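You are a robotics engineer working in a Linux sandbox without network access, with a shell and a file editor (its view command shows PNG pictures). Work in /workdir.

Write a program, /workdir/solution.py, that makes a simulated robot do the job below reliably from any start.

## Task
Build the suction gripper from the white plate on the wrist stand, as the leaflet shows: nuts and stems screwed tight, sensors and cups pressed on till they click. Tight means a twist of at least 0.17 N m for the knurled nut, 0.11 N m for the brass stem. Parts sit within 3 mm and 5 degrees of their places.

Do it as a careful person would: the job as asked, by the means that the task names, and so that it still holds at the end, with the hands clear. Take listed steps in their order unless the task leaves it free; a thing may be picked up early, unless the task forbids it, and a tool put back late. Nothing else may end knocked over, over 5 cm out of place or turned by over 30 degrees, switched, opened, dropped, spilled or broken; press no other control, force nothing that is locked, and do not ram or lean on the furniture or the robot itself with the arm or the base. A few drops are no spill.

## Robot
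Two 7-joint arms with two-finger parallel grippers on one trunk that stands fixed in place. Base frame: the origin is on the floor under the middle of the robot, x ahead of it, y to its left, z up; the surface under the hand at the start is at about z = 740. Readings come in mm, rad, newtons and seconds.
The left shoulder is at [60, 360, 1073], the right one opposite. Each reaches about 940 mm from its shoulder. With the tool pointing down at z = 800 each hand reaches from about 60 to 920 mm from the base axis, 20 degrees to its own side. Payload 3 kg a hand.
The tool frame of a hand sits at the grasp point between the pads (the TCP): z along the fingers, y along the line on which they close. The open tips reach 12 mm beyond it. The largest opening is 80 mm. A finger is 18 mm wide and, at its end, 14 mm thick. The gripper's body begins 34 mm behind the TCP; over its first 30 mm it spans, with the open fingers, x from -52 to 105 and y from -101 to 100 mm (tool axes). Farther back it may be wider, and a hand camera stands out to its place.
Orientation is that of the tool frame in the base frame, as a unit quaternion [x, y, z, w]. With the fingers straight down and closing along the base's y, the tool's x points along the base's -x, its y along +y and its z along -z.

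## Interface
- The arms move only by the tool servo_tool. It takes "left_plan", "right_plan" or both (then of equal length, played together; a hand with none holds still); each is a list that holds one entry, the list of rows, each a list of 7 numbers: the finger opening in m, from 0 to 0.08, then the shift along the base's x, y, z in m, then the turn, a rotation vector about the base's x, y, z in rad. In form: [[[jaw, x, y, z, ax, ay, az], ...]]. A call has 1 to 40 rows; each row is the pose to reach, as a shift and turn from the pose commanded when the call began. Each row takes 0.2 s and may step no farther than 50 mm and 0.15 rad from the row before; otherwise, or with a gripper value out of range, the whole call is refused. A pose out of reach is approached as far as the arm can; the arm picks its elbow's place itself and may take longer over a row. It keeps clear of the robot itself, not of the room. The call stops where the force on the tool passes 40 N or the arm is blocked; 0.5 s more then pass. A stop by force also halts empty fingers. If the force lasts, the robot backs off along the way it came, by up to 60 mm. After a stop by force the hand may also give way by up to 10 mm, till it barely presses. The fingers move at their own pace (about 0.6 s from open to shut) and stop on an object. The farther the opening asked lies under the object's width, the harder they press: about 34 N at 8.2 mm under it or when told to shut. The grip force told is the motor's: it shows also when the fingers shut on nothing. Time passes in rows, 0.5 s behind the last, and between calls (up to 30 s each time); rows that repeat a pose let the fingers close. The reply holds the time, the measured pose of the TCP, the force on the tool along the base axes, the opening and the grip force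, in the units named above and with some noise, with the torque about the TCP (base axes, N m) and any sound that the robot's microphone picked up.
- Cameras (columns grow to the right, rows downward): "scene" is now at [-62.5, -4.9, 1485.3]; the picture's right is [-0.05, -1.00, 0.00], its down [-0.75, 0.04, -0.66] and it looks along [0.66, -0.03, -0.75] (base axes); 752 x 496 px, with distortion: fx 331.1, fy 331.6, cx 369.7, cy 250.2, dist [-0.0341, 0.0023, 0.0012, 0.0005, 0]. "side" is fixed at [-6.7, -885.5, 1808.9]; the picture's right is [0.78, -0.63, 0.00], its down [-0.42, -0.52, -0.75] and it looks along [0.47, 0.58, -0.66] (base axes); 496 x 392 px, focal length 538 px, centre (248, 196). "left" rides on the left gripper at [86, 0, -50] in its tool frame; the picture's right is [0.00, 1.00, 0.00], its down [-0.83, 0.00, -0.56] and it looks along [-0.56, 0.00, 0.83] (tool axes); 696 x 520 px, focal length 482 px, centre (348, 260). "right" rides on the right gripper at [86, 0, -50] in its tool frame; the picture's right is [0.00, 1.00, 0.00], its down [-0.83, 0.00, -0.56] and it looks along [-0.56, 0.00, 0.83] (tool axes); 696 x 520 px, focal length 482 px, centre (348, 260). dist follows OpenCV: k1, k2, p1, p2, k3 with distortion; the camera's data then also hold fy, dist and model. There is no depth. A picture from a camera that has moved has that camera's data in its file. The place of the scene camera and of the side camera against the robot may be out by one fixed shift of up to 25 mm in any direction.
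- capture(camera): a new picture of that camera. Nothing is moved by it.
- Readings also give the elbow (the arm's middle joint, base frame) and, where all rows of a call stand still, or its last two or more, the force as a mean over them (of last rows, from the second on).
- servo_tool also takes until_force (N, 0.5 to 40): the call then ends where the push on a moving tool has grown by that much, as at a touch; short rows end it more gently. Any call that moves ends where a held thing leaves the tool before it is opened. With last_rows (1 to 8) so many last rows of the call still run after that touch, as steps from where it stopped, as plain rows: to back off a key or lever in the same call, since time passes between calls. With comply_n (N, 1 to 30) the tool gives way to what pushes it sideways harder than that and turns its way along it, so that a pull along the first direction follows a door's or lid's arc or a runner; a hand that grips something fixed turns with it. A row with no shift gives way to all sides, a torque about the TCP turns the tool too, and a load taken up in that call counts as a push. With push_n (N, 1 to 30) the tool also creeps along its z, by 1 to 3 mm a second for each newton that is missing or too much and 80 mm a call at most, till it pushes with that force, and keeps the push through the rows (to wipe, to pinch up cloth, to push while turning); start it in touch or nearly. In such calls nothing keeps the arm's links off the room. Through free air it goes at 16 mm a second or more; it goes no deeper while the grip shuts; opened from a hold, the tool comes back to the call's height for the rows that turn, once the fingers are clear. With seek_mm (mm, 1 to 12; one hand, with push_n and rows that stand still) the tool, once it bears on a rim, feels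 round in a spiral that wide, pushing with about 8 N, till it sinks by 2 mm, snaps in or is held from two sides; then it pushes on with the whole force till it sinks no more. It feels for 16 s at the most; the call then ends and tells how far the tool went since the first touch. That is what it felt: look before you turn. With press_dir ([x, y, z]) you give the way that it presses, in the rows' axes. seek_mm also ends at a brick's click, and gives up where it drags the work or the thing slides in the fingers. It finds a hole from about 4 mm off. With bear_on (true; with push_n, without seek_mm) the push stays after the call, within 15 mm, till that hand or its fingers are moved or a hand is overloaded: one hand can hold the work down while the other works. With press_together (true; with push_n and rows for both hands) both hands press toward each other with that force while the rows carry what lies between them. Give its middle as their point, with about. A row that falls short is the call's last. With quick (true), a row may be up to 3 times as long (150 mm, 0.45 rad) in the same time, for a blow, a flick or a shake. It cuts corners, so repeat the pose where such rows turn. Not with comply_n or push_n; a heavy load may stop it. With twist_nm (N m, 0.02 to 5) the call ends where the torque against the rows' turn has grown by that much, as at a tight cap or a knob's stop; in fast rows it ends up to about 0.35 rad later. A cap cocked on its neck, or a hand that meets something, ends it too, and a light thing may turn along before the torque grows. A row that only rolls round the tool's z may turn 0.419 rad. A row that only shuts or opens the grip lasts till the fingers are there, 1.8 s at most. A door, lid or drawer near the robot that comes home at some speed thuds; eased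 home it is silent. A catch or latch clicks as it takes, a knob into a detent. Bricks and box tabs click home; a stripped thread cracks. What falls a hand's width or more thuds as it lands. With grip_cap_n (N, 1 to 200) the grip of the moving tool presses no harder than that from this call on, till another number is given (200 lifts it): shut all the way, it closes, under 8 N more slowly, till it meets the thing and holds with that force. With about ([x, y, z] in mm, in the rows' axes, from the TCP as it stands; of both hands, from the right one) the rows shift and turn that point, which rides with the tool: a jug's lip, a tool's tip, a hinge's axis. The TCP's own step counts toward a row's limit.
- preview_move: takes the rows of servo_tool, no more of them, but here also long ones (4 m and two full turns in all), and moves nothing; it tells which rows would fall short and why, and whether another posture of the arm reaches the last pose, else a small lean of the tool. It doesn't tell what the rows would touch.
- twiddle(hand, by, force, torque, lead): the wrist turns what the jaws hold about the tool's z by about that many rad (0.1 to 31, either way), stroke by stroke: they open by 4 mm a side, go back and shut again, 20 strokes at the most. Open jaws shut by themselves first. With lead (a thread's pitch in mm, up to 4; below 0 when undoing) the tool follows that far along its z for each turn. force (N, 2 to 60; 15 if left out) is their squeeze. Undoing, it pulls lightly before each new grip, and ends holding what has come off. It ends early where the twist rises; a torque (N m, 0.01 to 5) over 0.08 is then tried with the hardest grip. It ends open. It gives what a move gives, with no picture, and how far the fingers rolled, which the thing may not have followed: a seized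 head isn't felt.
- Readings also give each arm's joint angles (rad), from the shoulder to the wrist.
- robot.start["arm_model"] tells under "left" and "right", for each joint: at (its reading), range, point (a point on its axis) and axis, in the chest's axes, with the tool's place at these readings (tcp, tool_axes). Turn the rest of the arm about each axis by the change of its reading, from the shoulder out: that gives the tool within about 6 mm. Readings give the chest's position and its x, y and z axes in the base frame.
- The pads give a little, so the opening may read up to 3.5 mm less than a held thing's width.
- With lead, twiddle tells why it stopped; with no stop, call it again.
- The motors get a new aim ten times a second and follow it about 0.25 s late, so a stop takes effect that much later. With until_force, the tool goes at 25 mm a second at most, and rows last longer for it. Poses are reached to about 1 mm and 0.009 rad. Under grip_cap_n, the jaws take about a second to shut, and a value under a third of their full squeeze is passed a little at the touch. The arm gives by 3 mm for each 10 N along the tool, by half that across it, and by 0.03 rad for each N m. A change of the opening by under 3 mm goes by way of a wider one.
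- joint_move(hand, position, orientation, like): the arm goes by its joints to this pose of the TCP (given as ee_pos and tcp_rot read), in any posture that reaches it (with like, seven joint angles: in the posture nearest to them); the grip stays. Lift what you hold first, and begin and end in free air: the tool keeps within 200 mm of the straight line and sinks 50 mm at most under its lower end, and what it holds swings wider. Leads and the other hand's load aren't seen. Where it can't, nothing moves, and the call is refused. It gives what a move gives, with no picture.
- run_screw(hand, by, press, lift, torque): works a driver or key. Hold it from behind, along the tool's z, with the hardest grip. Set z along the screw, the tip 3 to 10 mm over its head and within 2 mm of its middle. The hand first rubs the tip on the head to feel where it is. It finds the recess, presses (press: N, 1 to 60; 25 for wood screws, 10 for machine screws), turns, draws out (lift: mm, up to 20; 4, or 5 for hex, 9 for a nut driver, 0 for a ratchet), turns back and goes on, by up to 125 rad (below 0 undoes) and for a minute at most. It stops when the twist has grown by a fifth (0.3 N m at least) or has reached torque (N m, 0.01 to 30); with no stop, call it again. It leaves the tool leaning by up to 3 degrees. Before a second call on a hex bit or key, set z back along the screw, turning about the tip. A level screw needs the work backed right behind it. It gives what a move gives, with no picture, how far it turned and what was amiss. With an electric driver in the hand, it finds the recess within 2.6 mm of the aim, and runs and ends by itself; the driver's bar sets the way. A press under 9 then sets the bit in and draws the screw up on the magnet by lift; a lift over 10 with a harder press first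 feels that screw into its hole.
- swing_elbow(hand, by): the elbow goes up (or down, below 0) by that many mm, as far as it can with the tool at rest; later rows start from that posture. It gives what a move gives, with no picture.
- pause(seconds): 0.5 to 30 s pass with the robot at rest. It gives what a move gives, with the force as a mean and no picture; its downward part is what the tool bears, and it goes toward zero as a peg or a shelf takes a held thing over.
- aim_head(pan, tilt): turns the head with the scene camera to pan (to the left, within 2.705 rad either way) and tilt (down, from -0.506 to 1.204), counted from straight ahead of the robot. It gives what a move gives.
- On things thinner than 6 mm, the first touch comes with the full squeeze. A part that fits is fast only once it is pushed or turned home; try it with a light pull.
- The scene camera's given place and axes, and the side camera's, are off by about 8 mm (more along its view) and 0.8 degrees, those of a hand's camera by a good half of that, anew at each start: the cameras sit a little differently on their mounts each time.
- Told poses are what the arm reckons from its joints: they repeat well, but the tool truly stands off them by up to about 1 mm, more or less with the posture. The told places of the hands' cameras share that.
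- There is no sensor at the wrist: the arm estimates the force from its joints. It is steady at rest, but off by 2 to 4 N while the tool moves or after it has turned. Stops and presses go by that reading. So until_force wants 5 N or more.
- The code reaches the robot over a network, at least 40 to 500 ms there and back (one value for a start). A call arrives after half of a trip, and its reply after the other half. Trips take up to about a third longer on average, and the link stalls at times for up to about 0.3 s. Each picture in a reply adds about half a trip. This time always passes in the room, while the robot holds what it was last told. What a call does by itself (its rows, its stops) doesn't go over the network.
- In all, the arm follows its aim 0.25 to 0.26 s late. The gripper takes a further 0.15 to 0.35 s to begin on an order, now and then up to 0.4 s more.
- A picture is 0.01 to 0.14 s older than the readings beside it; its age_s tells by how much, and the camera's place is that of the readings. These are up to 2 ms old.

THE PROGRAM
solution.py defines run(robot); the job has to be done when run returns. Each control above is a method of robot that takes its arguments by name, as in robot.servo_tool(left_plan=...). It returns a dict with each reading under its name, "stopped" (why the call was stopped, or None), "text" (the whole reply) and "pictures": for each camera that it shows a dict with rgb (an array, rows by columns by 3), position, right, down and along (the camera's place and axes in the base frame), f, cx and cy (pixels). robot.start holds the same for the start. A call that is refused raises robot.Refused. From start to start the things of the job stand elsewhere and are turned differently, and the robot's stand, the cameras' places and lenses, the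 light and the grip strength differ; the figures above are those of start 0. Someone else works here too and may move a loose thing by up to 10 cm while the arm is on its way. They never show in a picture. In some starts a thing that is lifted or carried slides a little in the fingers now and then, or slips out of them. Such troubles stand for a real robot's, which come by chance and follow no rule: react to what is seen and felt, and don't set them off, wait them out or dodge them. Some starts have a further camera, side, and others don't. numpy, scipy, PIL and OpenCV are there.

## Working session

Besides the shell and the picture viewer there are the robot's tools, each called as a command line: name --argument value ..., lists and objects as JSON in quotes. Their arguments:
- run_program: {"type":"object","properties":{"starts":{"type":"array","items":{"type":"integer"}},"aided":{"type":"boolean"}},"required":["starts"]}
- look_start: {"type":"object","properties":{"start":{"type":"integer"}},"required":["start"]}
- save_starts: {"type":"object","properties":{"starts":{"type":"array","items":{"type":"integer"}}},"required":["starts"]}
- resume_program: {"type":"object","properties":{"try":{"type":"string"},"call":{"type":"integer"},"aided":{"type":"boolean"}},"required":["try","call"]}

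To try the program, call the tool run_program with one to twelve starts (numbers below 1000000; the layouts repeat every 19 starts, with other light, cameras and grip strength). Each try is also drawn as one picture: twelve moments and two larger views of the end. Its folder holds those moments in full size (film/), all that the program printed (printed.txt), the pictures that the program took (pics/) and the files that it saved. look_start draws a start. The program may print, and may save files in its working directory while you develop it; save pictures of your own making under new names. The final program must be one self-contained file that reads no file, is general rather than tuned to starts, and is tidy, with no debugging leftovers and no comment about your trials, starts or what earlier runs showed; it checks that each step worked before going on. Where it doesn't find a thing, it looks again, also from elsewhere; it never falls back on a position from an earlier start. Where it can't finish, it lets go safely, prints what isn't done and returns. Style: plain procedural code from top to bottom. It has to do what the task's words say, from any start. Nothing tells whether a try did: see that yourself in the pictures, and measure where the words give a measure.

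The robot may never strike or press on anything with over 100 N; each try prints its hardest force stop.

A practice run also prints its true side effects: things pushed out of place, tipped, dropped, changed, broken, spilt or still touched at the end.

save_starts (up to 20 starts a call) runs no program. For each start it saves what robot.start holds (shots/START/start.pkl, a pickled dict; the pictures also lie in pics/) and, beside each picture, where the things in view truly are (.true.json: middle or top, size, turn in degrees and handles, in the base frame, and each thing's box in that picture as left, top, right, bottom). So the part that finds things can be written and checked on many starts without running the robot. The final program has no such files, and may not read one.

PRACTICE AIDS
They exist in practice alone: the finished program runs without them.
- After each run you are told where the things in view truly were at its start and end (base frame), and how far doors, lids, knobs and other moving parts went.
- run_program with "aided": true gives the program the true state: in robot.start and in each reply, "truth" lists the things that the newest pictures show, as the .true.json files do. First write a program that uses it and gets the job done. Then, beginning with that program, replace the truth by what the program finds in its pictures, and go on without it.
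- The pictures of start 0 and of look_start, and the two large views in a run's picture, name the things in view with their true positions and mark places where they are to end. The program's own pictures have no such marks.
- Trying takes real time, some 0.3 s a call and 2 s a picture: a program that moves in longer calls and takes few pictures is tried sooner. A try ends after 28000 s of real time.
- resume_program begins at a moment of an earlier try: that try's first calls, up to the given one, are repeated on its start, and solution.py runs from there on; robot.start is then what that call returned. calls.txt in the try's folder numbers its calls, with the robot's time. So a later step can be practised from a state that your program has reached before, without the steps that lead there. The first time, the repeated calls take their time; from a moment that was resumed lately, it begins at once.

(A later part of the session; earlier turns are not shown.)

```bash
cd /workdir/dev; cat src/1_*.py src/2_*.py
```

```text
"""Builds the suction gripper on the wrist stand in the leaflet's order: spacer, plate, nuts, stems, sensors, cups.

Lengths are in mm and angles in rad, in the base frame. A thing is a dict with its kind, the place "p" of the middle
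of its foot and its axes "R". A hand's pose is (x, y, z, yaw, pitch): the fingers always close along a level line,
yaw is counted on without wrapping, and a pitch above 0 leans the hand over to the side of its camera.
"""
from itertools import product, takewhile

import cv2
import numpy as np
from scipy.ndimage import map_coordinates
from scipy.optimize import least_squares
from scipy.spatial import ConvexHull
from scipy.spatial.transform import Rotation

TABLE = 740.0
HIGH_UP = TABLE + 280
SIDE = {"left": 1, "right": -1}
OTHER = {"left": "right", "right": "left"}
UP = np.array([0.0, 0.0, 1.0])
CAMERA_IN_TOOL = np.array([86.0, 0.0, -50.0])
CAMERA_AXES_IN_TOOL = np.array([[0, 1, 0], [-0.8269, 0, -0.5623], [-0.5623, 0, 0.8269]])

# All that is known of the robot and the bench; run() fills it in.
cell = {}


class Setback(Exception):
    """A step did not work out; the bench is looked over and the step is tried again."""


# ---------------------------------------------------------------------------------------------------------------------
# The shapes of the things, each a list of convex pieces in the thing's own frame
# ---------------------------------------------------------------------------------------------------------------------

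def lathe(*profile, sides=32, x=0.0, y=0.0):
    """The corners of a round piece with the given (radius, height) profile."""
    angles = np.arange(sides) * 2 * np.pi / sides
    return np.array([[x + r * np.cos(a), y + r * np.sin(a), z] for r, z in profile for a in angles])


def slab(length, width, *heights):
    return np.array([[i * length / 2, j * width / 2, z] for i in (-1, 1) for j in (-1, 1) for z in heights])


STUDS = (-26, 26)
FLANGE_TOP, STUD_TOP = 50.0, 88.0
SHAPES = {
    "stand": [slab(140, 100, 0, 10), lathe((27, 10), (27, 38)), lathe((40, 38), (40, FLANGE_TOP))]
             + [lathe((3.9, FLANGE_TOP), (3.9, STUD_TOP - 1), (3, STUD_TOP), x=x) for x in STUDS],
    "leaflet": [np.vstack([slab(420, 193, 0), slab(420, 4, 265)])],
    "holder": [slab(160, 104, 0, 17)],
    "rest": [slab(200, 14, 0, 4)] + [slab(12, 70, 0, 12) + [x, 0, 0] for x in (-104, 104)],
    "spacer": [np.vstack([slab(90, 48, 1.5, 16.5), slab(87.5, 45.5, 0, 18)])],
    "plate": [slab(380, 56, 0, 8)],
    "nut": [lathe((11.2, 0), (12, 1), (12, 13), (11.2, 14))],
    "stem": [lathe((4.2, 0), (4.9, 1), (4.9, 7)), lathe((10.9, 7), (10.9, 24), sides=6),
             lathe((4.5, 24), (4.5, 32), (3.3, 34))],
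    "sensor": [lathe((5.2, 0), (6, 1), (6, 10.5)), lathe((8, 10.5), (8, 34)), lathe((7.5, 34), (7.5, 44), (6.7, 45))],
    "cup": [lathe((10.5, 0), (10.5, 12)), lathe((10.5, 12), (17.5, 16), (17.5, 18), (11, 22)),
            lathe((11, 22), (19, 29), (19, 30))],
}
HOLES = {
    "spacer": [lathe((4.8, 18), x=x) for x in STUDS],
    "plate": [lathe((r, 8), x=side * x) for x, r in ((26, 4.75), (85, 5.65), (125, 6.65), (165, 5.65))
              for side in (-1, 1)],
}
SCREWS = [lathe((6, 10), (5.3, 16), x=x, y=y) for x in (-56, 56) for y in (-36, 36)]
# What marks an empty seat, in the frame of the part that is to sit there: the stud or the hole's rim.
SEAT_MARKS = {"nut": [([lathe((3.9, 1), (3.9, 11), (3, 12))], "rgb")], "stem": [([lathe((5.65, 7))], "dark")],
              "sensor": [([lathe((6.65, 10.5))], "dark")]}
COLOUR = {"leaflet": "not green", "rest": "black", "spacer": "blue", "nut": "black", "stem": "brass",
          "sensor": "orange", "cup": "black"}
# Where along the plate the small parts go.
SEATS = {"nut": STUDS, "stem": (-165, -85, 85, 165), "sensor": (-125, 125), "cup": (-165, -85, 85, 165)}
STEPS = [("spacer", 0), ("plate", 0)] + [(kind, offset) for kind in SEATS for offset in SEATS[kind]]
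# For each part: the height over its foot at which it is held and its width there; then the height over the bench of
# its foot when it is home, and how far over that it meets its seat and has entered it.
GRIP_HEIGHT = {"spacer": 15, "plate": 9, "nut": 15, "stem": 22, "sensor": 32, "cup": 25}
LYING_GRIP = {"nut": 7, "stem": 17, "sensor": 33, "cup": 23}
WIDTH = {"spacer": 48, "plate": 56, "nut": 24, "stem": 21, "sensor": 16, "cup": 37}
HOME = {"spacer": 50, "plate": 68, "nut": 76, "stem": 69, "sensor": 65.5, "cup": 92}
MEETS = {"spacer": 38, "plate": 20, "nut": 12, "stem": 7, "sensor": 10.5, "cup": 11}
ENTERED = {"spacer": 2, "plate": 2, "nut": 10, "stem": 5.3, "sensor": 9.3, "cup": 9.7}
# The twist in N m that counts as tight, and the turns that it takes at least to get there.
TIGHT = {"nut": 0.17, "stem": 0.11}
TURNS = {"nut": 6.6, "stem": 3.0}
LEAD = 1.25
# The ways in which a small part can rest: the tilt of its axis and the height of its foot.
RESTS = {"nut": [(0, 0), (np.pi / 2, 11.5)], "stem": [(0, 0), (np.pi / 2, 9.5)], "sensor": [(0, 0), (np.pi / 2, 8)],
         "cup": [(0, 0), (np.pi, 30), (1.45, 15.3), (1.16, 9.6)]}


def turned(yaw, tilt=0.0):
    """Axes that are tilted about y and then turned about z."""
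    c, s, ct, st = np.cos(yaw), np.sin(yaw), np.cos(tilt), np.sin(tilt)
    return np.array([[c * ct, -s, c * st], [s * ct, c, s * st], [-st, 0, ct]])


def make(kind, place, axes):
    return {"kind": kind, "p": np.array(place, float), "R": axes, "fitted": False, "moves": 0}


def placed(thing, points):
    return np.asarray(points, float) @ thing["R"].T + thing["p"]


def seen_from(frame, thing):
    """The thing in the frame's own axes."""
    return dict(thing, p=(thing["p"] - frame["p"]) @ frame["R"], R=frame["R"].T @ thing["R"])


def carried_by(frame, thing):
    return dict(thing, p=placed(frame, thing["p"]), R=frame["R"] @ thing["R"])


def heading(thing):
    return np.arctan2(-thing["R"][0, 1], thing["R"][1, 1])


def tilt_of(thing):
    return np.arccos(np.clip(thing["R"][2, 2], -1, 1))


def upright(thing):
    return tilt_of(thing) < 0.12


def height_of(kind):
    return SHAPES[kind][-1][:, 2].max()


def middle(thing):
    return placed(thing, UP * height_of(thing["kind"]) / 2)


def things_of(*kinds):
    return [thing for thing in cell["things"] if thing["kind"] in kinds]


def loose(*kinds):
    return [thing for thing in things_of(*kinds) if not thing["fitted"]]


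def others(thing):
    return [other for other in cell["things"] if other is not thing]


def missing():
    return [kind for kind in SHAPES if len(things_of(kind)) < len(SEATS.get(kind, [0]))]


def the(kind):
    if not things_of(kind):
        raise Setback(f"the {kind} is not to be seen")
    return things_of(kind)[0]


def wrapped(angle, period=2 * np.pi):
    return (angle + period / 2) % period - period / 2


def span(vector):
    return np.linalg.norm(vector, axis=-1)


# ---------------------------------------------------------------------------------------------------------------------
# Pictures
# ---------------------------------------------------------------------------------------------------------------------

def ramp(values, none, full):
    return np.clip((values - none) / (full - none), 0, 1)


def make_view(hand, picture):
    """A hand camera's picture with its geometry and one map for each colour, judged against the bench's green."""
    rgb = picture["rgb"].astype(np.float32)
    if hand not in cell["tint"]:
        green = (rgb[..., 1] > 1.1 * rgb[..., 0]) & (rgb[..., 1] > rgb[..., 2])
        if green.mean() < 0.05:
            raise Setback("the bench is not to be seen")
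        cell["tint"][hand] = np.median(rgb[green], axis=0)
    rgb /= cell["tint"][hand]
    smooth = cv2.GaussianBlur(rgb, (0, 0), 0.9) + 0.02
    light = smooth[..., 1]
    red, blue = smooth[..., 0] / light, smooth[..., 2] / light
    warm = ramp(blue, 0.85, 0.6) * ramp(light, 0.1, 0.2)
    plain = ramp(red, 1.08, 1.22) * ramp(blue, 0.85, 1.0)
    green = ramp(red, 1.22, 1.08) * ramp(blue, 0.65, 0.85) * ramp(blue, 1.5, 1.25) * ramp(light, 0.15, 0.3)
    left, _, right = np.linalg.svd(np.array([picture["right"], picture["down"], picture["along"]], float))
    return mounted({
        "hand": hand, "told_eye": np.array(picture["position"], float), "told_axes": left @ right,
        "f": picture["f"], "centre": np.array([picture["cx"], picture["cy"]]) - 0.5,
        "rgb": cv2.GaussianBlur(rgb, (0, 0), 0.6), "light": light, "dark": -light,
        "green": green, "not green": 1 - green,
        "grey": plain * ramp(light, 0.4, 0.6),
        "black": np.maximum(plain * ramp(light, 0.85, 0.65), ramp(light, 0.48, 0.3) * (1 - warm)),
        "brass": warm * ramp(red, 2.15, 1.9),
        "orange": ramp(red, 1.6, 2.1) * ramp(blue, 1.0, 0.8),
        "blue": ramp(blue / red, 1.4, 2.0),
    }, cell["mount"][hand])


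def mounted(view, mount):
    """The view with its camera shifted and turned on the mount; "floor" is the row where the fingers begin."""
    view = dict(view, eye=view["told_eye"] + mount[:3] @ view["told_axes"],
                axes=Rotation.from_rotvec(mount[3:]).as_matrix() @ view["told_axes"])
    tips = view["told_eye"] + ([9, 0, 12] - CAMERA_IN_TOOL) @ CAMERA_AXES_IN_TOOL.T @ view["told_axes"]
    view["floor"] = min(project(view, tips)[1] - (8 if mount.any() else 50), len(view["light"]) - 2)
    return view


def project(view, points):
    local = (points - view["eye"]) @ view["axes"].T
    return local[..., :2] / np.maximum(local[..., 2:], 5) * view["f"] + view["centre"]


def on_level(view, pixels, z):
    """Where the rays through the pixels meet the height z."""
    rays = (np.asarray(pixels) - view["centre"]) / view["f"] @ view["axes"][:2] + view["axes"][2]
    return view["eye"] + rays * (z - view["eye"][2]) / np.minimum(rays[..., 2:], -0.01)


def pixels_per_mm(view, point):
    return view["f"] / max((point - view["eye"]) @ view["axes"][2], 5)


def in_sight(view, pixels):
    return ((pixels > 2) & (pixels < [view["light"].shape[1] - 3, view["floor"]])).all(axis=-1)


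def sample(image, pixels):
    if image.ndim == 3:
        return np.stack([sample(image[..., i], pixels) for i in range(3)], axis=-1)
    return map_coordinates(image, [pixels[..., 1], pixels[..., 0]], order=1, mode="nearest")


def hull(view, corners):
    """The corners on a convex piece's outline, in order, and their pixels."""
    pixels = project(view, corners)
    order = cv2.convexHull(pixels.astype(np.float32), returnPoints=False).ravel()
    return corners[order], pixels[order]


def within(polygon, pixels):
    sides = np.roll(polygon, -1, axis=0) - polygon
    offsets = pixels[:, None] - polygon
    return (sides[:, 0] * offsets[..., 1] >= sides[:, 1] * offsets[..., 0]).all(axis=1)


def exposed(view, thing, pixels):
    """Which of a thing's pixels are in sight and not behind the plate or the stand's flange."""
    seen = in_sight(view, pixels)
    for other in things_of("plate", "stand"):
        roof = placed(other, coloured(other["kind"])[0][0][0])
        if thing["kind"] in SEATS and middle(thing)[2] < roof[:, 2].min():
            seen &= ~within(hull(view, roof)[1], pixels)
    return seen


def outline(view, thing, pieces):
    """Points on the visible outline of the thing's pieces, in its own frame, with the picture's outward normals."""
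    hulls = [hull(view, placed(thing, piece)) for piece in pieces]
    points, normals = [], []
    for corners, polygon in hulls:
        sides = np.roll(polygon, -1, axis=0) - polygon
        ends = np.cumsum(span(sides))
        count = int(np.clip(ends[-1] / 3, 16, 90))
        along = (np.arange(count) + 0.5) * ends[-1] / count
        side = np.searchsorted(ends, along)
        share = ((ends[side] - along) / span(sides[side]))[:, None]
        point = share * corners[side] + (1 - share) * np.roll(corners, -1, axis=0)[side]
        normal = sides[side, ::-1] * [1, -1] / span(sides[side])[:, None]
        outside = project(view, point) + normal
        seen = exposed(view, thing, outside)
        for cover in (other for _, other in hulls if other is not polygon):
            seen &= ~within(cover, outside)
        points.append((point[seen] - thing["p"]) @ thing["R"])
        normals.append(normal[seen])
    return np.vstack(points), np.vstack(normals)


def edge_offsets(image, pixels, normals, reach):
    """How far along each normal the strongest edge lies, and its strength; a colour map has to fall outward."""
    steps = np.linspace(-reach, reach, 2 * int(reach * 2) + 3)
    line = pixels[:, None] + normals[:, None] * steps[:, None]
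    fall = sample(image, line - 0.8 * normals[:, None]) - sample(image, line + 0.8 * normals[:, None])
    fall = span(fall) if image.ndim == 3 else fall
    best = (fall * (1 - 0.4 * (steps / reach) ** 2)).argmax(axis=1)
    strength = fall[np.arange(len(best)), best]
    weights = np.maximum(fall - 0.6 * strength[:, None], 0) * (abs(steps - steps[best, None]) < 1.5) + 1e-9
    return weights @ steps / weights.sum(axis=1), strength


def fit(views, thing, features, slack, reaches, frame=np.eye(3)):
    """Shifts and turns a thing till its outlines lie on the pictures' edges.

    features: (pieces, name of the image) pairs. slack: the likely shift along and turn about each axis of the frame.
    reaches: how far to search in each round. Returns the moved thing and the share of the outline that met an edge.
    """
    thing, moved, share = dict(thing), np.zeros(6), 0.0
    prior = np.diag(1 / np.maximum(slack, 1e-6) ** 2)
    for reach in reaches:
        pivot, slopes, offsets, strengths, widths = middle(thing), [], [], [], []
        for view in views:
            for pieces, image in features:
                local, normals = outline(view, thing, pieces)
                if len(local) == 0:
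                    continue
                points = placed(thing, local)
                pixels = project(view, points)
                width = max(reach * pixels_per_mm(view, points.mean(axis=0)), 1.5)
                offset, strength = edge_offsets(view[image], pixels, normals, width)
                slope = np.stack([((project(view, points + 0.1 * axis) - pixels) * normals).sum(axis=1) / 0.1
                                  for axis in np.eye(3)], axis=1)
                slopes.append(np.hstack([slope @ frame, np.cross(points - pivot, slope) @ frame]))
                offsets.append(offset)
                strengths.append(ramp(strength, 0.04, 0.15))
                widths.append(np.full(len(offset), width))
        if not slopes:
            return thing, 0.0
        slopes, offsets, strengths, widths = map(np.concatenate, (slopes, offsets, strengths, widths))
        step = np.zeros(6)
        for scale in (1.0, 0.5, 0.3, 0.2, 0.2):
            weights = 0.3 * strengths / (1 + ((offsets - slopes @ step) / np.maximum(scale * widths, 0.6)) ** 2)
            step = np.linalg.solve(slopes.T * weights @ slopes + prior, slopes.T * weights @ offsets - prior @ moved)
        moved += step
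        turn = Rotation.from_rotvec(frame @ step[3:]).as_matrix()
        thing.update(p=pivot + frame @ step[:3] + turn @ (thing["p"] - pivot), R=turn @ thing["R"])
        share = np.mean((abs(offsets - slopes @ step) < np.maximum(1.2, 0.45 * widths / max(reach, 1))) & (strengths > 0.3))
    return thing, share


def silhouette(view, thing, pieces, corner=(0, 0), size=None):
    mask = np.zeros(view["light"].shape if size is None else size[::-1], np.uint8)
    for piece in pieces:
        cv2.fillConvexPoly(mask, np.round((hull(view, placed(thing, piece))[1] - corner) * 8).astype(np.int32), 1,
                           shift=3)
    return mask


def grown(mask, pixels):
    return cv2.dilate(mask, cv2.getStructuringElement(cv2.MORPH_ELLIPSE, (2 * int(pixels) + 1,) * 2))


def shown(kind, fitted=False):
    """The pieces of a thing that show well. On the plate, a sensor's foot is sunk and a stem's flats mirror it."""
    if fitted and kind == "stem":
        return [lathe((10.9, 23), (9.9, 24), sides=6), SHAPES[kind][2]]
    return SHAPES[kind][1:] if fitted and kind == "sensor" else SHAPES[kind]


def coloured(kind, tilt=0.0, fitted=False):
    """A thing's pieces with the colours that they show; a sensor's body mostly mirrors the green bench."""
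    if kind == "sensor":
        body = [piece * [0.85, 0.85, 1] for piece in SHAPES[kind][:2]]
        return [(SHAPES[kind][2:], "orange")] + ([(body, "grey")] if tilt > 1 else [])
    return [(SHAPES[kind][2:3] if kind == "stand" else shown(kind, fitted), COLOUR.get(kind, "grey"))]


def contrast(view, thing, pieces, colour):
    """The share of a colour inside the pieces' silhouette less that just outside; None if they are out of sight."""
    pixels = project(view, placed(thing, np.vstack(pieces)))
    if not in_sight(view, pixels).all() or exposed(view, thing, pixels).mean() < 0.85:
        return None
    rim = max(2.5 * pixels_per_mm(view, thing["p"]), 2)
    low, high = np.maximum(pixels.min(axis=0) - rim - 1, 0).astype(int), (pixels.max(axis=0) + rim + 2).astype(int)
    patch = view[colour][low[1]:high[1], low[0]:high[0]]
    inside = silhouette(view, thing, pieces, low, patch.shape[::-1])
    around = grown(inside, rim) > inside
    if colour == "orange" and (view["eye"] - placed(thing, 34 * UP)) @ thing["R"][:, 2] < 0:
        inside &= 1 - silhouette(view, thing, SHAPES["sensor"][:2], low, patch.shape[::-1])
    return patch[inside > 0].mean() - patch[around].mean() if inside.any() else None


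def likeness(views, thing):
    """How well a thing matches the better half of the views that show its place, from 0 to 1."""
    means = []
    for pieces, colour in coloured(thing["kind"], tilt_of(thing), thing["fitted"]):
        scores = [contrast(view, thing, pieces, colour) for view in views]
        scores = sorted((score for score in scores if score is not None), reverse=True)
        means.append(np.mean(scores[:len(scores) // 2 + 1]) if scores else 0.0)
    return np.average(means, weights=(2, 1)[:len(means)])
```

```bash
cd /workdir/dev; cat src/3_*.py src/4_*.py
```

```text
# ---------------------------------------------------------------------------------------------------------------------
# Finding the things
# ---------------------------------------------------------------------------------------------------------------------

# Charts are level maps of the bench, with x along their columns and y along their rows.
CHART_CORNER, CHART_SIZE, CHART_STEP = np.array([250.0, -800.0]), (450, 800), 2.0


def on_chart(points):
    return (np.asarray(points)[..., :2] - CHART_CORNER) / CHART_STEP


def chart(views, colour, z):
    """A colour at the height z, as the mean over the views that show each place."""
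    total, count = np.zeros((2, *CHART_SIZE[::-1]), np.float32)
    for view in views:
        lens = np.array([[view["f"], 0, view["centre"][0]], [0, view["f"], view["centre"][1]], [0, 0, 1]])
        level = np.column_stack([np.eye(3, 2) * CHART_STEP, np.append(CHART_CORNER, z) - view["eye"]])
        image = view[colour][:int(view["floor"])]
        for layer, source in ((total, image), (count, np.ones_like(image))):
            layer += cv2.warpPerspective(source, lens @ view["axes"] @ level, CHART_SIZE,
                                         flags=cv2.INTER_LINEAR | cv2.WARP_INVERSE_MAP)
    return total / np.maximum(count, 1)


def footprint(thing, pieces):
    mask = np.zeros(CHART_SIZE[::-1], np.uint8)
    for piece in pieces:
        corners = np.round(on_chart(placed(thing, piece)) * 8).astype(np.int32)
        cv2.fillConvexPoly(mask, cv2.convexHull(corners), 1, shift=3)
    return mask


def find_bench(views):
    green = cv2.erode((chart(views, "green", TABLE) > 0.6).astype(np.uint8), np.ones((5, 5)))
    patches = cv2.findContours(green, cv2.RETR_EXTERNAL, cv2.CHAIN_APPROX_SIMPLE)[0]
    if not patches:
        raise Setback("the bench is not to be seen")
    return cv2.fillConvexPoly(np.zeros_like(green), cv2.convexHull(max(patches, key=cv2.contourArea)), 1)


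def matches(image, pieces, hidden, yaw):
    """For each place on a chart, the colour inside the pieces' footprint less that around it, where not hidden."""
    centre, half = np.array(CHART_SIZE) // 2, int(span(np.vstack(pieces)[:, :2]).max() / CHART_STEP) + 8
    model = make("model", [*(CHART_CORNER + centre * CHART_STEP), 0], turned(yaw))
    window = np.s_[centre[1] - half:centre[1] + half + 1, centre[0] - half:centre[0] + half + 1]
    inside = footprint(model, pieces)[window]
    around = grown(inside, 5) > footprint(model, pieces + hidden)[window]
    return cv2.filter2D(image, -1, inside / inside.sum() - around / around.sum(), borderType=cv2.BORDER_CONSTANT)


def features_of(thing):
    """The outlines by which a thing is placed finely."""
    kind = thing["kind"]
    if kind == "stand":
        return [([lathe((40, FLANGE_TOP - 0.5))], "rgb"), (SHAPES[kind][3:], "rgb"), (SHAPES[kind][:3], "rgb"),
                (SCREWS, "grey")]
    open_holes = kind == "plate" or kind == "spacer" and not thing["fitted"]
    edges = (HOLES[kind], "dark") if open_holes else (shown(kind, thing["fitted"]), "rgb")
    return coloured(kind, tilt_of(thing), thing["fitted"]) + [edges]


def find_large(views, kind, support=TABLE):
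    """The best match for a large thing, or None. Of the leaflet, only the strip at its front edge is charted truly."""
    pieces, colour = coloured(kind)[0]
    pieces, hidden = ([slab(420, 50, 0) + [0, 71.5, 0]], pieces) if kind == "leaflet" else (pieces, [])
    image = chart(views, colour, support + pieces[0][:, 2].max()) * cell["bench"]
    for other in things_of("plate", "holder", "stand") if kind != "spacer" else []:
        image *= 1 - footprint(other, SHAPES[other["kind"]])
    yaws = np.radians(np.arange(0, 180, 3))
    peaks = [cv2.minMaxLoc(matches(image, pieces, hidden, yaw)) for yaw in (yaws[:1] if kind == "stand" else yaws)]
    best = np.argmax([peak[1] for peak in peaks])
    _, score, _, (column, row) = peaks[best]
    if score < 0.45:
        return None
    if kind == "stand":
        image = cv2.getRectSubPix(chart(views, "grey", support + 13), (101, 101), (column, row))
        best = np.argmax([matches(image, SCREWS, [], yaw)[48:53, 48:53].max() for yaw in yaws])
    thing = make(kind, [*(CHART_CORNER + np.array([column, row]) * CHART_STEP), support], turned(yaws[best]))
    return dict(fit(views, thing, features_of(thing), [10, 10, 0, 0, 0, 0.1], (8, 4, 3))[0], score=score)


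def as_it_lies(views, thing):
    """The spacer or plate as it was thought to lie or, if that matches clearly better, leaning, raised or on edge."""
    features = features_of(thing)
    thing, share = fit(views, thing, features, [8, 8, 1, 0.003, 0.003, 0.1], (8, 4, 1.5, 1))
    fits = [(thing, share + 0.15)]
    for angle in (0, np.pi / 2) if thing["kind"] == "spacer" else (0,):
        axes = thing["R"] @ Rotation.from_rotvec([angle, 0, 0]).as_matrix()
        guess = dict(thing, p=middle(thing) - axes[:, 2] * height_of(thing["kind"]) / 2, R=axes)
        guess = fit(views, guess, features[:1], [15, 15, 15, 0.2, 0.2, 0.1], (20, 12, 8, 5))[0]
        guess, share = fit(views, guess, features, [3, 3, 3, 0.1, 0.1, 0.1], (3, 1.5, 1))
        fits.append((guess, share + 0.12 * (0.12 < tilt_of(guess) < 0.4)))
    trace("  lies", *[(brief(thing), round(share, 2)) for thing, share in fits])  # DEV
    return max(fits, key=lambda pair: pair[1])[0]


def solve_mount(views, plate):
    """The camera's true seat on the hand, from views of the plate; also the error that is left, in pixels."""
    holes = np.array([rim.mean(axis=0) for rim in HOLES["plate"]])
    sightings = []
    for view in views:
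        rough = fit([view], plate, coloured("plate"), [10, 10, 5, 0.01, 0.01, 0.03], (18, 10, 4))[0]
        dark = (view["light"] < 0.6 * np.median(view["light"][silhouette(view, rough, SHAPES["plate"]) > 0]))
        _, _, stats, blobs = cv2.connectedComponentsWithStats(dark.astype(np.uint8))
        for hole, rim in zip(holes, HOLES["plate"]):
            place = placed(rough, hole)
            spots = on_level(view, blobs, place[2])
            areas = stats[:, 4] / pixels_per_mm(view, place) ** 2
            spots = spots[(span(spots - place) < 16) & (areas > 35) & (areas < 260)]
            if len(spots) == 1 and in_sight(view, project(view, spots[0] + 1.3 * (rim - hole))).all():
                seen, share = fit([view], dict(rough, p=rough["p"] + spots[0] - place), [([rim], "dark")],
                                  [3, 3, 0, 0, 0, 0], (1.5, 1))
                if share > 0.6:
                    sightings.append((view, hole, project(view, placed(seen, hole))))
    if len({id(view) for view, _, _ in sightings}) < len(views) or len(sightings) < 3 * len(views):
        return np.zeros(6), np.inf

    def errors(guess):
        shifted = make("plate", plate["p"] + [*guess[6:8], 0], turned(heading(plate) + guess[8]))
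        return np.concatenate([project(mounted(view, guess[:6]), placed(shifted, hole)) - pixel
                               for view, hole, pixel in sightings] + [guess[:3] / 15, guess[3:6] / 0.02])

    result = least_squares(errors, np.zeros(9), x_scale=[1, 1, 1, 0.005, 0.005, 0.005, 1, 1, 0.005], loss="soft_l1")
    return result.x[:6], np.sqrt(np.mean(result.fun[:-6] ** 2))


def supports(place):
    """The heights of what a part could rest on at this place."""
    heights = [TABLE]
    for thing in things_of("stand", "holder", "plate", "spacer"):
        piece = SHAPES[thing["kind"]][0]
        if (abs((place - thing["p"]) @ thing["R"])[:2] < piece.max(axis=0)[:2]).all():
            heights.append(thing["p"][2] + piece[:, 2].max())
    return heights


def settled(views, thing, reaches, give=0.0, lean=0.0):
    """A small part fitted to the views as it rests, with its score; give and lean: the slack of height and tilt."""
    turning = 0.3 if thing["kind"] == "stem" or abs(thing["R"][2, 2]) < 0.9 else 0
    thing, share = fit(views, thing, features_of(thing), [5, 5, give, lean, lean, turning], reaches)
    return dict(thing, score=(2 * likeness(views, thing) + share) / 3 - 0.05 * (tilt_of(thing) > 0.5))


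def explain(views, view, pixel, kinds):
    """The small part that best accounts for a patch of colour, or None."""
    levels = {level for z in (0, 25, 50, 75, 100) for level in supports(on_level(view, pixel, TABLE + z))}
    guesses = []
    for kind in kinds:
        centre = np.vstack(coloured(kind)[0][0]).mean(axis=0)
        for (tilt, foot), level in ((rest, level) for rest in RESTS[kind] for level in levels):
            for yaw in np.arange(0, 6.28, np.pi / 12) if np.sin(tilt) > 0.1 else (0, 0.5) if kind == "stem" else (0,):
                lift = turned(yaw, tilt) @ centre
                guess = make(kind, on_level(view, pixel, level + foot + lift[2]) - lift, turned(yaw, tilt))
                if level in supports(middle(guess)):
                    guesses.append((likeness(views, guess), guess))
    guesses.sort(key=lambda pair: -pair[0])
    fitted = [settled(views, guess, (4, 2, 1.5)) for score, guess in guesses[:12]
              if score > max(0.25, guesses[0][0] - 0.15)]
    return max((thing for thing in fitted if thing["score"] > 0.4), key=lambda thing: thing["score"], default=None)


def patches(view, colour, thickest):
    """A pixel of each patch of this colour on the bench that no known thing explains: its middle or thickest spot."""
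    scale = pixels_per_mm(view, on_level(view, view["centre"], TABLE))
    mask = cv2.morphologyEx((view[colour][:int(view["floor"])] > 0.5).astype(np.uint8), cv2.MORPH_CLOSE,
                            np.ones((int(2 * scale) | 1,) * 2))
    for thing in cell["things"]:
        kind = thing["kind"]
        if COLOUR.get(kind) == colour or kind == "stand" and colour == "black":
            pieces = SHAPES[kind][1:2] if kind == "stand" else SHAPES[kind]
            mask &= 1 - grown(silhouette(view, thing, pieces), scale)[:len(mask)]
    mask = grown(1 - grown(1 - mask, 2.5 * scale), 2.5 * scale)
    count, labels, stats, centres = cv2.connectedComponentsWithStats(mask)
    depth = cv2.distanceTransform(mask, cv2.DIST_L2, 5)
    for label in range(1, count):
        pixel = np.array(cv2.minMaxLoc(depth * (labels == label))[3]) if thickest else centres[label]
        place = on_level(view, pixel, TABLE + 15)
        if stats[label, 4] > (200 if colour == "black" else 70) * pixels_per_mm(view, place) ** 2 \
                and sample(cell["bench"], on_chart(place[None]))[0]:
            yield pixel


def find_small(views):
    """Adds the small parts that the views show and that are not known yet; later rounds tell touching ones apart."""
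    for thickest in (False, True, True):
        colours = sorted({COLOUR[kind] for kind in missing() if kind in SEATS})
        spots = [(view, colour, pixel) for view, colour in product(views, colours)
                 for pixel in patches(view, colour, thickest)]
        for view, colour, pixel in sorted(spots, key=lambda spot: span(spot[2] - spot[0]["centre"] + [0, 80])):
            kinds = [kind for kind in SEATS if COLOUR[kind] == colour]
            known = things_of("leaflet", *kinds)
            if not any(within(hull(view, placed(thing, np.vstack(SHAPES[thing["kind"]])))[1], pixel[None])
                       for thing in known):
                wanted = [kind for kind in kinds if len(things_of(kind)) - len(loose(kind)) < len(SEATS[kind])]
                part = explain(views, view, pixel, wanted)
                if part and all(span(middle(part) - middle(thing)) > 14 for thing in known):
                    cell["things"].append(part)


# ---------------------------------------------------------------------------------------------------------------------
# Room and reach
# ---------------------------------------------------------------------------------------------------------------------

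def skin(pieces, step):
    """Points all over the pieces' faces, about a step apart."""
    points = []
    for corners in (piece[face] for piece in pieces for face in ConvexHull(piece).simplices):
        count = int(span(corners - np.roll(corners, 1, axis=0)).max() / step) + 1
        points += [np.array([i, j, count - i - j]) @ corners / count
                   for i in range(count + 1) for j in range(count + 1 - i)]
    points = np.array(points)
    points = points[np.argsort(-span(points))]
    return points[np.unique(np.round(points / step), axis=0, return_index=True)[1]]


SKIN = {kind: skin(pieces, {"leaflet": 14, "holder": 8, "plate": 7}.get(kind, 5)) for kind, pieces in SHAPES.items()}
# Boxes in the tool frame round the gripper's body, the block on its back, the camera with its arm, and the wrist.
# They reach far back, so a pose that is clear can also be left along the fingers.
HAND_BOXES = [[(low, -half_width, -290), (high, half_width, front)] for low, high, half_width, front in (
    (-25, 25, 101, -34), (-52, 0, 21, -35), (68, 96, 21, -40), (0, 109, 21, -54), (-33, 33, 101, -65),
    (-54, 54, 101, -95))]


def obstacles(things, near=None):
    points = np.vstack([np.zeros(3)] + [placed(thing, SKIN[thing["kind"]]) for thing in things])
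    return points if near is None else points[span(points - near[:3]) < 330]


def tool_at(pose):
    return make("tool", pose[:3], turned(pose[3], np.pi - pose[4]))


def backed(pose, distance, aside=0.0):
    """The pose drawn back along the fingers and shifted away from the camera's side."""
    return np.append(placed(tool_at(pose), [-aside, 0, -distance]), pose[3:])


def raised(pose, height):
    return pose + [0, 0, height, 0, 0]


def lowest(pitch, floor=TABLE):
    """The least height of the tool with the fingertips over the floor and the block on its back over the bench."""
    return 2.2 + max(floor + 12 * np.cos(pitch) + 9 * abs(np.sin(pitch)), TABLE - 52 * np.sin(pitch) - 35 * np.cos(pitch))


def clearance(pose, opening, points, load=None):
    """The gap between the hand with its load and the points; 0 where the hand would touch the bench."""
    pad, tip, root = opening / 2 + np.array([0, 14, 27])
    boxes = [[(-9, -tip, -8), (9, -pad, 12)], [(-9, pad, -8), (9, tip, 12)], [(-12, -root, -34), (12, root, -8)],
             *HAND_BOXES]
    frame = tool_at(pose)
    if pose[2] + (np.array(boxes) * frame["R"][2]).min(axis=1).sum(axis=1).min() < TABLE + 1.5:
        return 0.0
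    if load:
        corners = placed(load, SKIN[load["kind"]])
        boxes.append([corners.min(axis=0), corners.max(axis=0)])
    local = (points - frame["p"]) @ frame["R"]
    return min(span(local - np.clip(local, low, high)).min(initial=99) for low, high in boxes)


def shoulder(hand):
    return np.add(cell["robot"].start["chest position"], cell["arms"][hand]["point"][0])


def bearing(hand, place):
    way = place[:3] - shoulder(hand)
    return np.arctan2(way[1], way[0])


def winding(hand, pose):
    """About how far the last joint stands from the middle of its range."""
    return pose[3] - bearing(hand, pose) - SIDE[hand] * np.mean(cell["arms"][hand]["range"][6])


def strain(hand, pose):
    """A rough cost for coming near the arm's limits at this pose; inf beyond them."""
    fingers = tool_at(pose)["R"][:, 2]
    flange = pose[:3] - 207 * fingers - shoulder(hand)
    stretch = np.hypot(flange @ fingers, span(np.cross(flange, fingers)) - 88)
    outward = fingers @ turned(bearing(hand, pose))[:, 0]
    crossing = span((flange + shoulder(hand) - shoulder(OTHER[hand]))[:2]) < 290
    if crossing or not 230 < stretch < 705 or abs(winding(hand, pose)) > 2.72 or outward > 0.15 + stretch / 900:
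        return np.inf
    return max(stretch - 640, 0) / 6 + 8 * max(abs(winding(hand, pose)) - 1.9, 0) + 10 * max(outward - 0.2, 0)


# ---------------------------------------------------------------------------------------------------------------------
# Moving the arms
# ---------------------------------------------------------------------------------------------------------------------

def reading(hand, name):
    return np.array(cell["reply"][f"{hand}_{name}"], float)


def tool_of(hand):
    return make("tool", reading(hand, "ee_pos"), Rotation.from_quat(reading(hand, "tcp_rot")).as_matrix())


def pose_of(hand):
    aim = cell["aim"][hand]
    rough = bearing(hand, aim["p"]) + SIDE[hand] * reading(hand, "joint angles")[6]
    return np.append(aim["p"], [rough + wrapped(heading(aim) - rough), np.arctan2(-aim["R"][2, 0], -aim["R"][2, 2])])


def rows_to(hand, poses):
    aim = cell["aim"][hand]
    return [np.append(pose[:3] - aim["p"], Rotation.from_matrix(tool_at(pose)["R"] @ aim["R"].T).as_rotvec())
            for pose in poses]


def as_plan(hand, rows):
    return {f"{hand}_plan": [[[cell["jaw"][hand] / 1000] + (np.array(row) / [1000, 1000, 1000, 1, 1, 1]).tolist()
                              for row in rows]]}


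def send(hand, rows, **options):
    """Plays rows of shifts and turns, and keeps track of the commanded pose from which the next ones count."""
    cell["reply"] = cell["robot"].servo_tool(**as_plan(hand, rows), **options)
    cell["heard"] += " ".join(line for line in cell["reply"]["text"].splitlines() if line.startswith("heard"))
    aim, now = cell["aim"][hand], tool_of(hand)
    shift = aim["p"] + rows[-1][:3] - now["p"]
    turn = (Rotation.from_rotvec(rows[-1][3:]) * Rotation.from_matrix(aim["R"] @ now["R"].T)).as_rotvec()
    trust = 0.7 if span(shift) < 1.8 and span(turn) < 0.02 and not cell["reply"]["stopped"] else 0.0
    cell["aim"][hand] = make("tool", now["p"] + trust * shift, Rotation.from_rotvec(trust * turn).as_matrix() @ now["R"])
    trace("send", hand, len(rows), options, now["p"], "off", shift, round(span(turn), 3), "F", reading(hand, "wrist_force"), "Tz", reading(hand, "ft_torque")[2], "open", reading(hand, "opening"), reading(hand, "grasp_force"), "q", np.round(reading(hand, "joint angles")[[0, 1, 2, 4, 6]], 1), extra())  # DEV
    if cell["load"] and hand == cell["hand"] and reading(hand, "opening") < 4:
        kind, cell["load"] = cell["load"]["kind"], None
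        raise Setback(f"the {kind} has slipped out of the fingers")
    if not {"until_force", "push_n", "twist_nm"} & set(options):
        if cell["reply"]["stopped"] and (cell["load"] or "left the tool" not in cell["reply"]["stopped"]):
            raise Setback(f"the {hand} arm was stopped: {cell['reply']['stopped']}")
        if (span(shift) > 6 or span(turn) > 0.06) and now["p"][2] + shift[2] < HIGH_UP:
            raise Setback(f"the {hand} arm fell short")


def between(corners, shift, turn):
    """Poses along the lines between the corners, no more than a shift and a turn apart; each corner comes twice."""
    poses = []
    for start, end in zip(corners, corners[1:]):
        count = np.ceil(max(span((end - start)[:3]) / shift, span((end - start)[3:]) / turn) - 0.01)
        if count > 0:
            poses += list(np.linspace(start, end, int(count) + 1)[1:]) + [end]
    return poses or [corners[-1]]


def move(hand, *corners, pace=45, **options):
    poses = between([pose_of(hand), *corners], pace, 0.135)
    while poses:
        turns = np.cumsum(span(np.diff(np.array([pose_of(hand)] + poses)[:, 3:], axis=0)))
        count = min(np.searchsorted(turns, 3.0), 40)
        send(hand, rows_to(hand, poses[:count]), **options)
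        poses = [] if cell["reply"]["stopped"] else poses[count:]


def set_jaw(hand, opening, rows=1, **options):
    cell["jaw"][hand] = float(opening)
    send(hand, np.zeros((rows, 6)), **options)


def roll(hand, angle, step=0.41, **options):
    """Turns the upright hand clockwise as seen from above, sinking as a thread would."""
    angles = np.linspace(0, angle, int(abs(angle) / step) + 2)[1:]
    send(hand, np.outer(angles, [0, 0, -LEAD / (2 * np.pi), 0, 0, -1]), **options)


def route(start, goal, opening, things, load=None):
    """The corners of the lowest way up, across and down that keeps well clear of the things."""
    points = obstacles(things)
    for z in np.arange(max(start[2], goal[2]), 1200, 20):
        ends = [raised(start, z - start[2]), raised(goal, z - goal[2])]
        if all(clearance(pose, opening, points, load) > 16 for pose in between(ends, 20, 0.12)):
            return ends + [goal]
    raise Setback("there is no clear way")


def can_reach(hand, *corners):
    rows = rows_to(hand, between([pose_of(hand), *corners], 400, 0.9))
    try:
        text = cell["robot"].preview_move(**as_plan(hand, rows))["text"]  # DEV
        trace("preview", hand, corners[-1], len(rows), text[:300])  # DEV
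        return "every row is in reach" in text  # DEV
        return "every row is in reach" in cell["robot"].preview_move(**as_plan(hand, rows))["text"]
    except cell["robot"].Refused:
        trace("preview refused", sys.exc_info()[1])  # DEV
        return False


def park(hand):
    goal = np.array([380.0, 560 * SIDE[hand], TABLE + 300, 0, 0])
    if span(pose_of(hand) - goal) > 10:
        move(hand, *route(pose_of(hand), goal, cell["jaw"][hand], cell["things"]))


def unwind(hand):
    """Brings back the arm's plain posture once its shoulder joints have wound far against each other."""
    if abs(reading(hand, "joint angles")[2]) > 1.0:
        park(hand)
        like = np.array(cell["arms"][hand]["at"]) * [0, 1, 0, 1, 0, 1, 0]
        like[[0, 6]] = -SIDE[hand] * bearing(hand, pose_of(hand))
        cell["reply"] = cell["robot"].joint_move(hand=hand, position=reading(hand, "ee_pos").tolist(),
                                                 orientation=reading(hand, "tcp_rot").tolist(), like=like.tolist())
        cell["aim"][hand] = tool_of(hand)
        trace("UNWOUND", hand, like, reading(hand, "joint angles"), extra())  # DEV


def work_with(hand):
    """Gets the other arm out of the way."""
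    park(OTHER[hand])
    cell["hand"] = hand


def travel(hand, goal, pace=45):
    work_with(hand)
    move(hand, *route(pose_of(hand), goal, max(cell["jaw"][hand], reading(hand, "opening")), cell["things"],
                      cell["load"]), pace=pace)


def look(hand):
    """A view from the hand's camera, whose told place is brought in line with the told pose of the tool."""
    picture = cell["robot"].capture(camera=hand)["pictures"][hand]
    offsets = cell["offsets"][hand]
    offsets.append(picture["position"] - placed(tool_of(hand), CAMERA_IN_TOOL))
    return make_view(hand, dict(picture, position=picture["position"] - np.median(offsets[-5:], axis=0)))


def look_from(hand, pose):
    travel(hand, pose)
    return look(hand)


def look_closely(hand, pose, above=0.0):
    """Two views, a steep and a slanting one, of the place where the fingers would be at this pose."""
    points, views = obstacles(cell["things"]), []
    work_with(hand)
    unwind(hand)
    for distance, aside in ((110, 40), (50, 0)):
        spots = [backed(pose, distance + above + more, shift) for more in range(0, 200, 15) for shift in (aside, 0)]
        spots = (spot for spot in spots
                 if strain(hand, spot) < np.inf and clearance(spot, cell["jaw"][hand], points) > 17
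                 and (strain(hand, spot) == 0 or can_reach(hand, *route(pose_of(hand), spot, 80, cell["things"]))))
        views.append(look_from(hand, next(spots, backed(pose, distance + above))))
    return views
```

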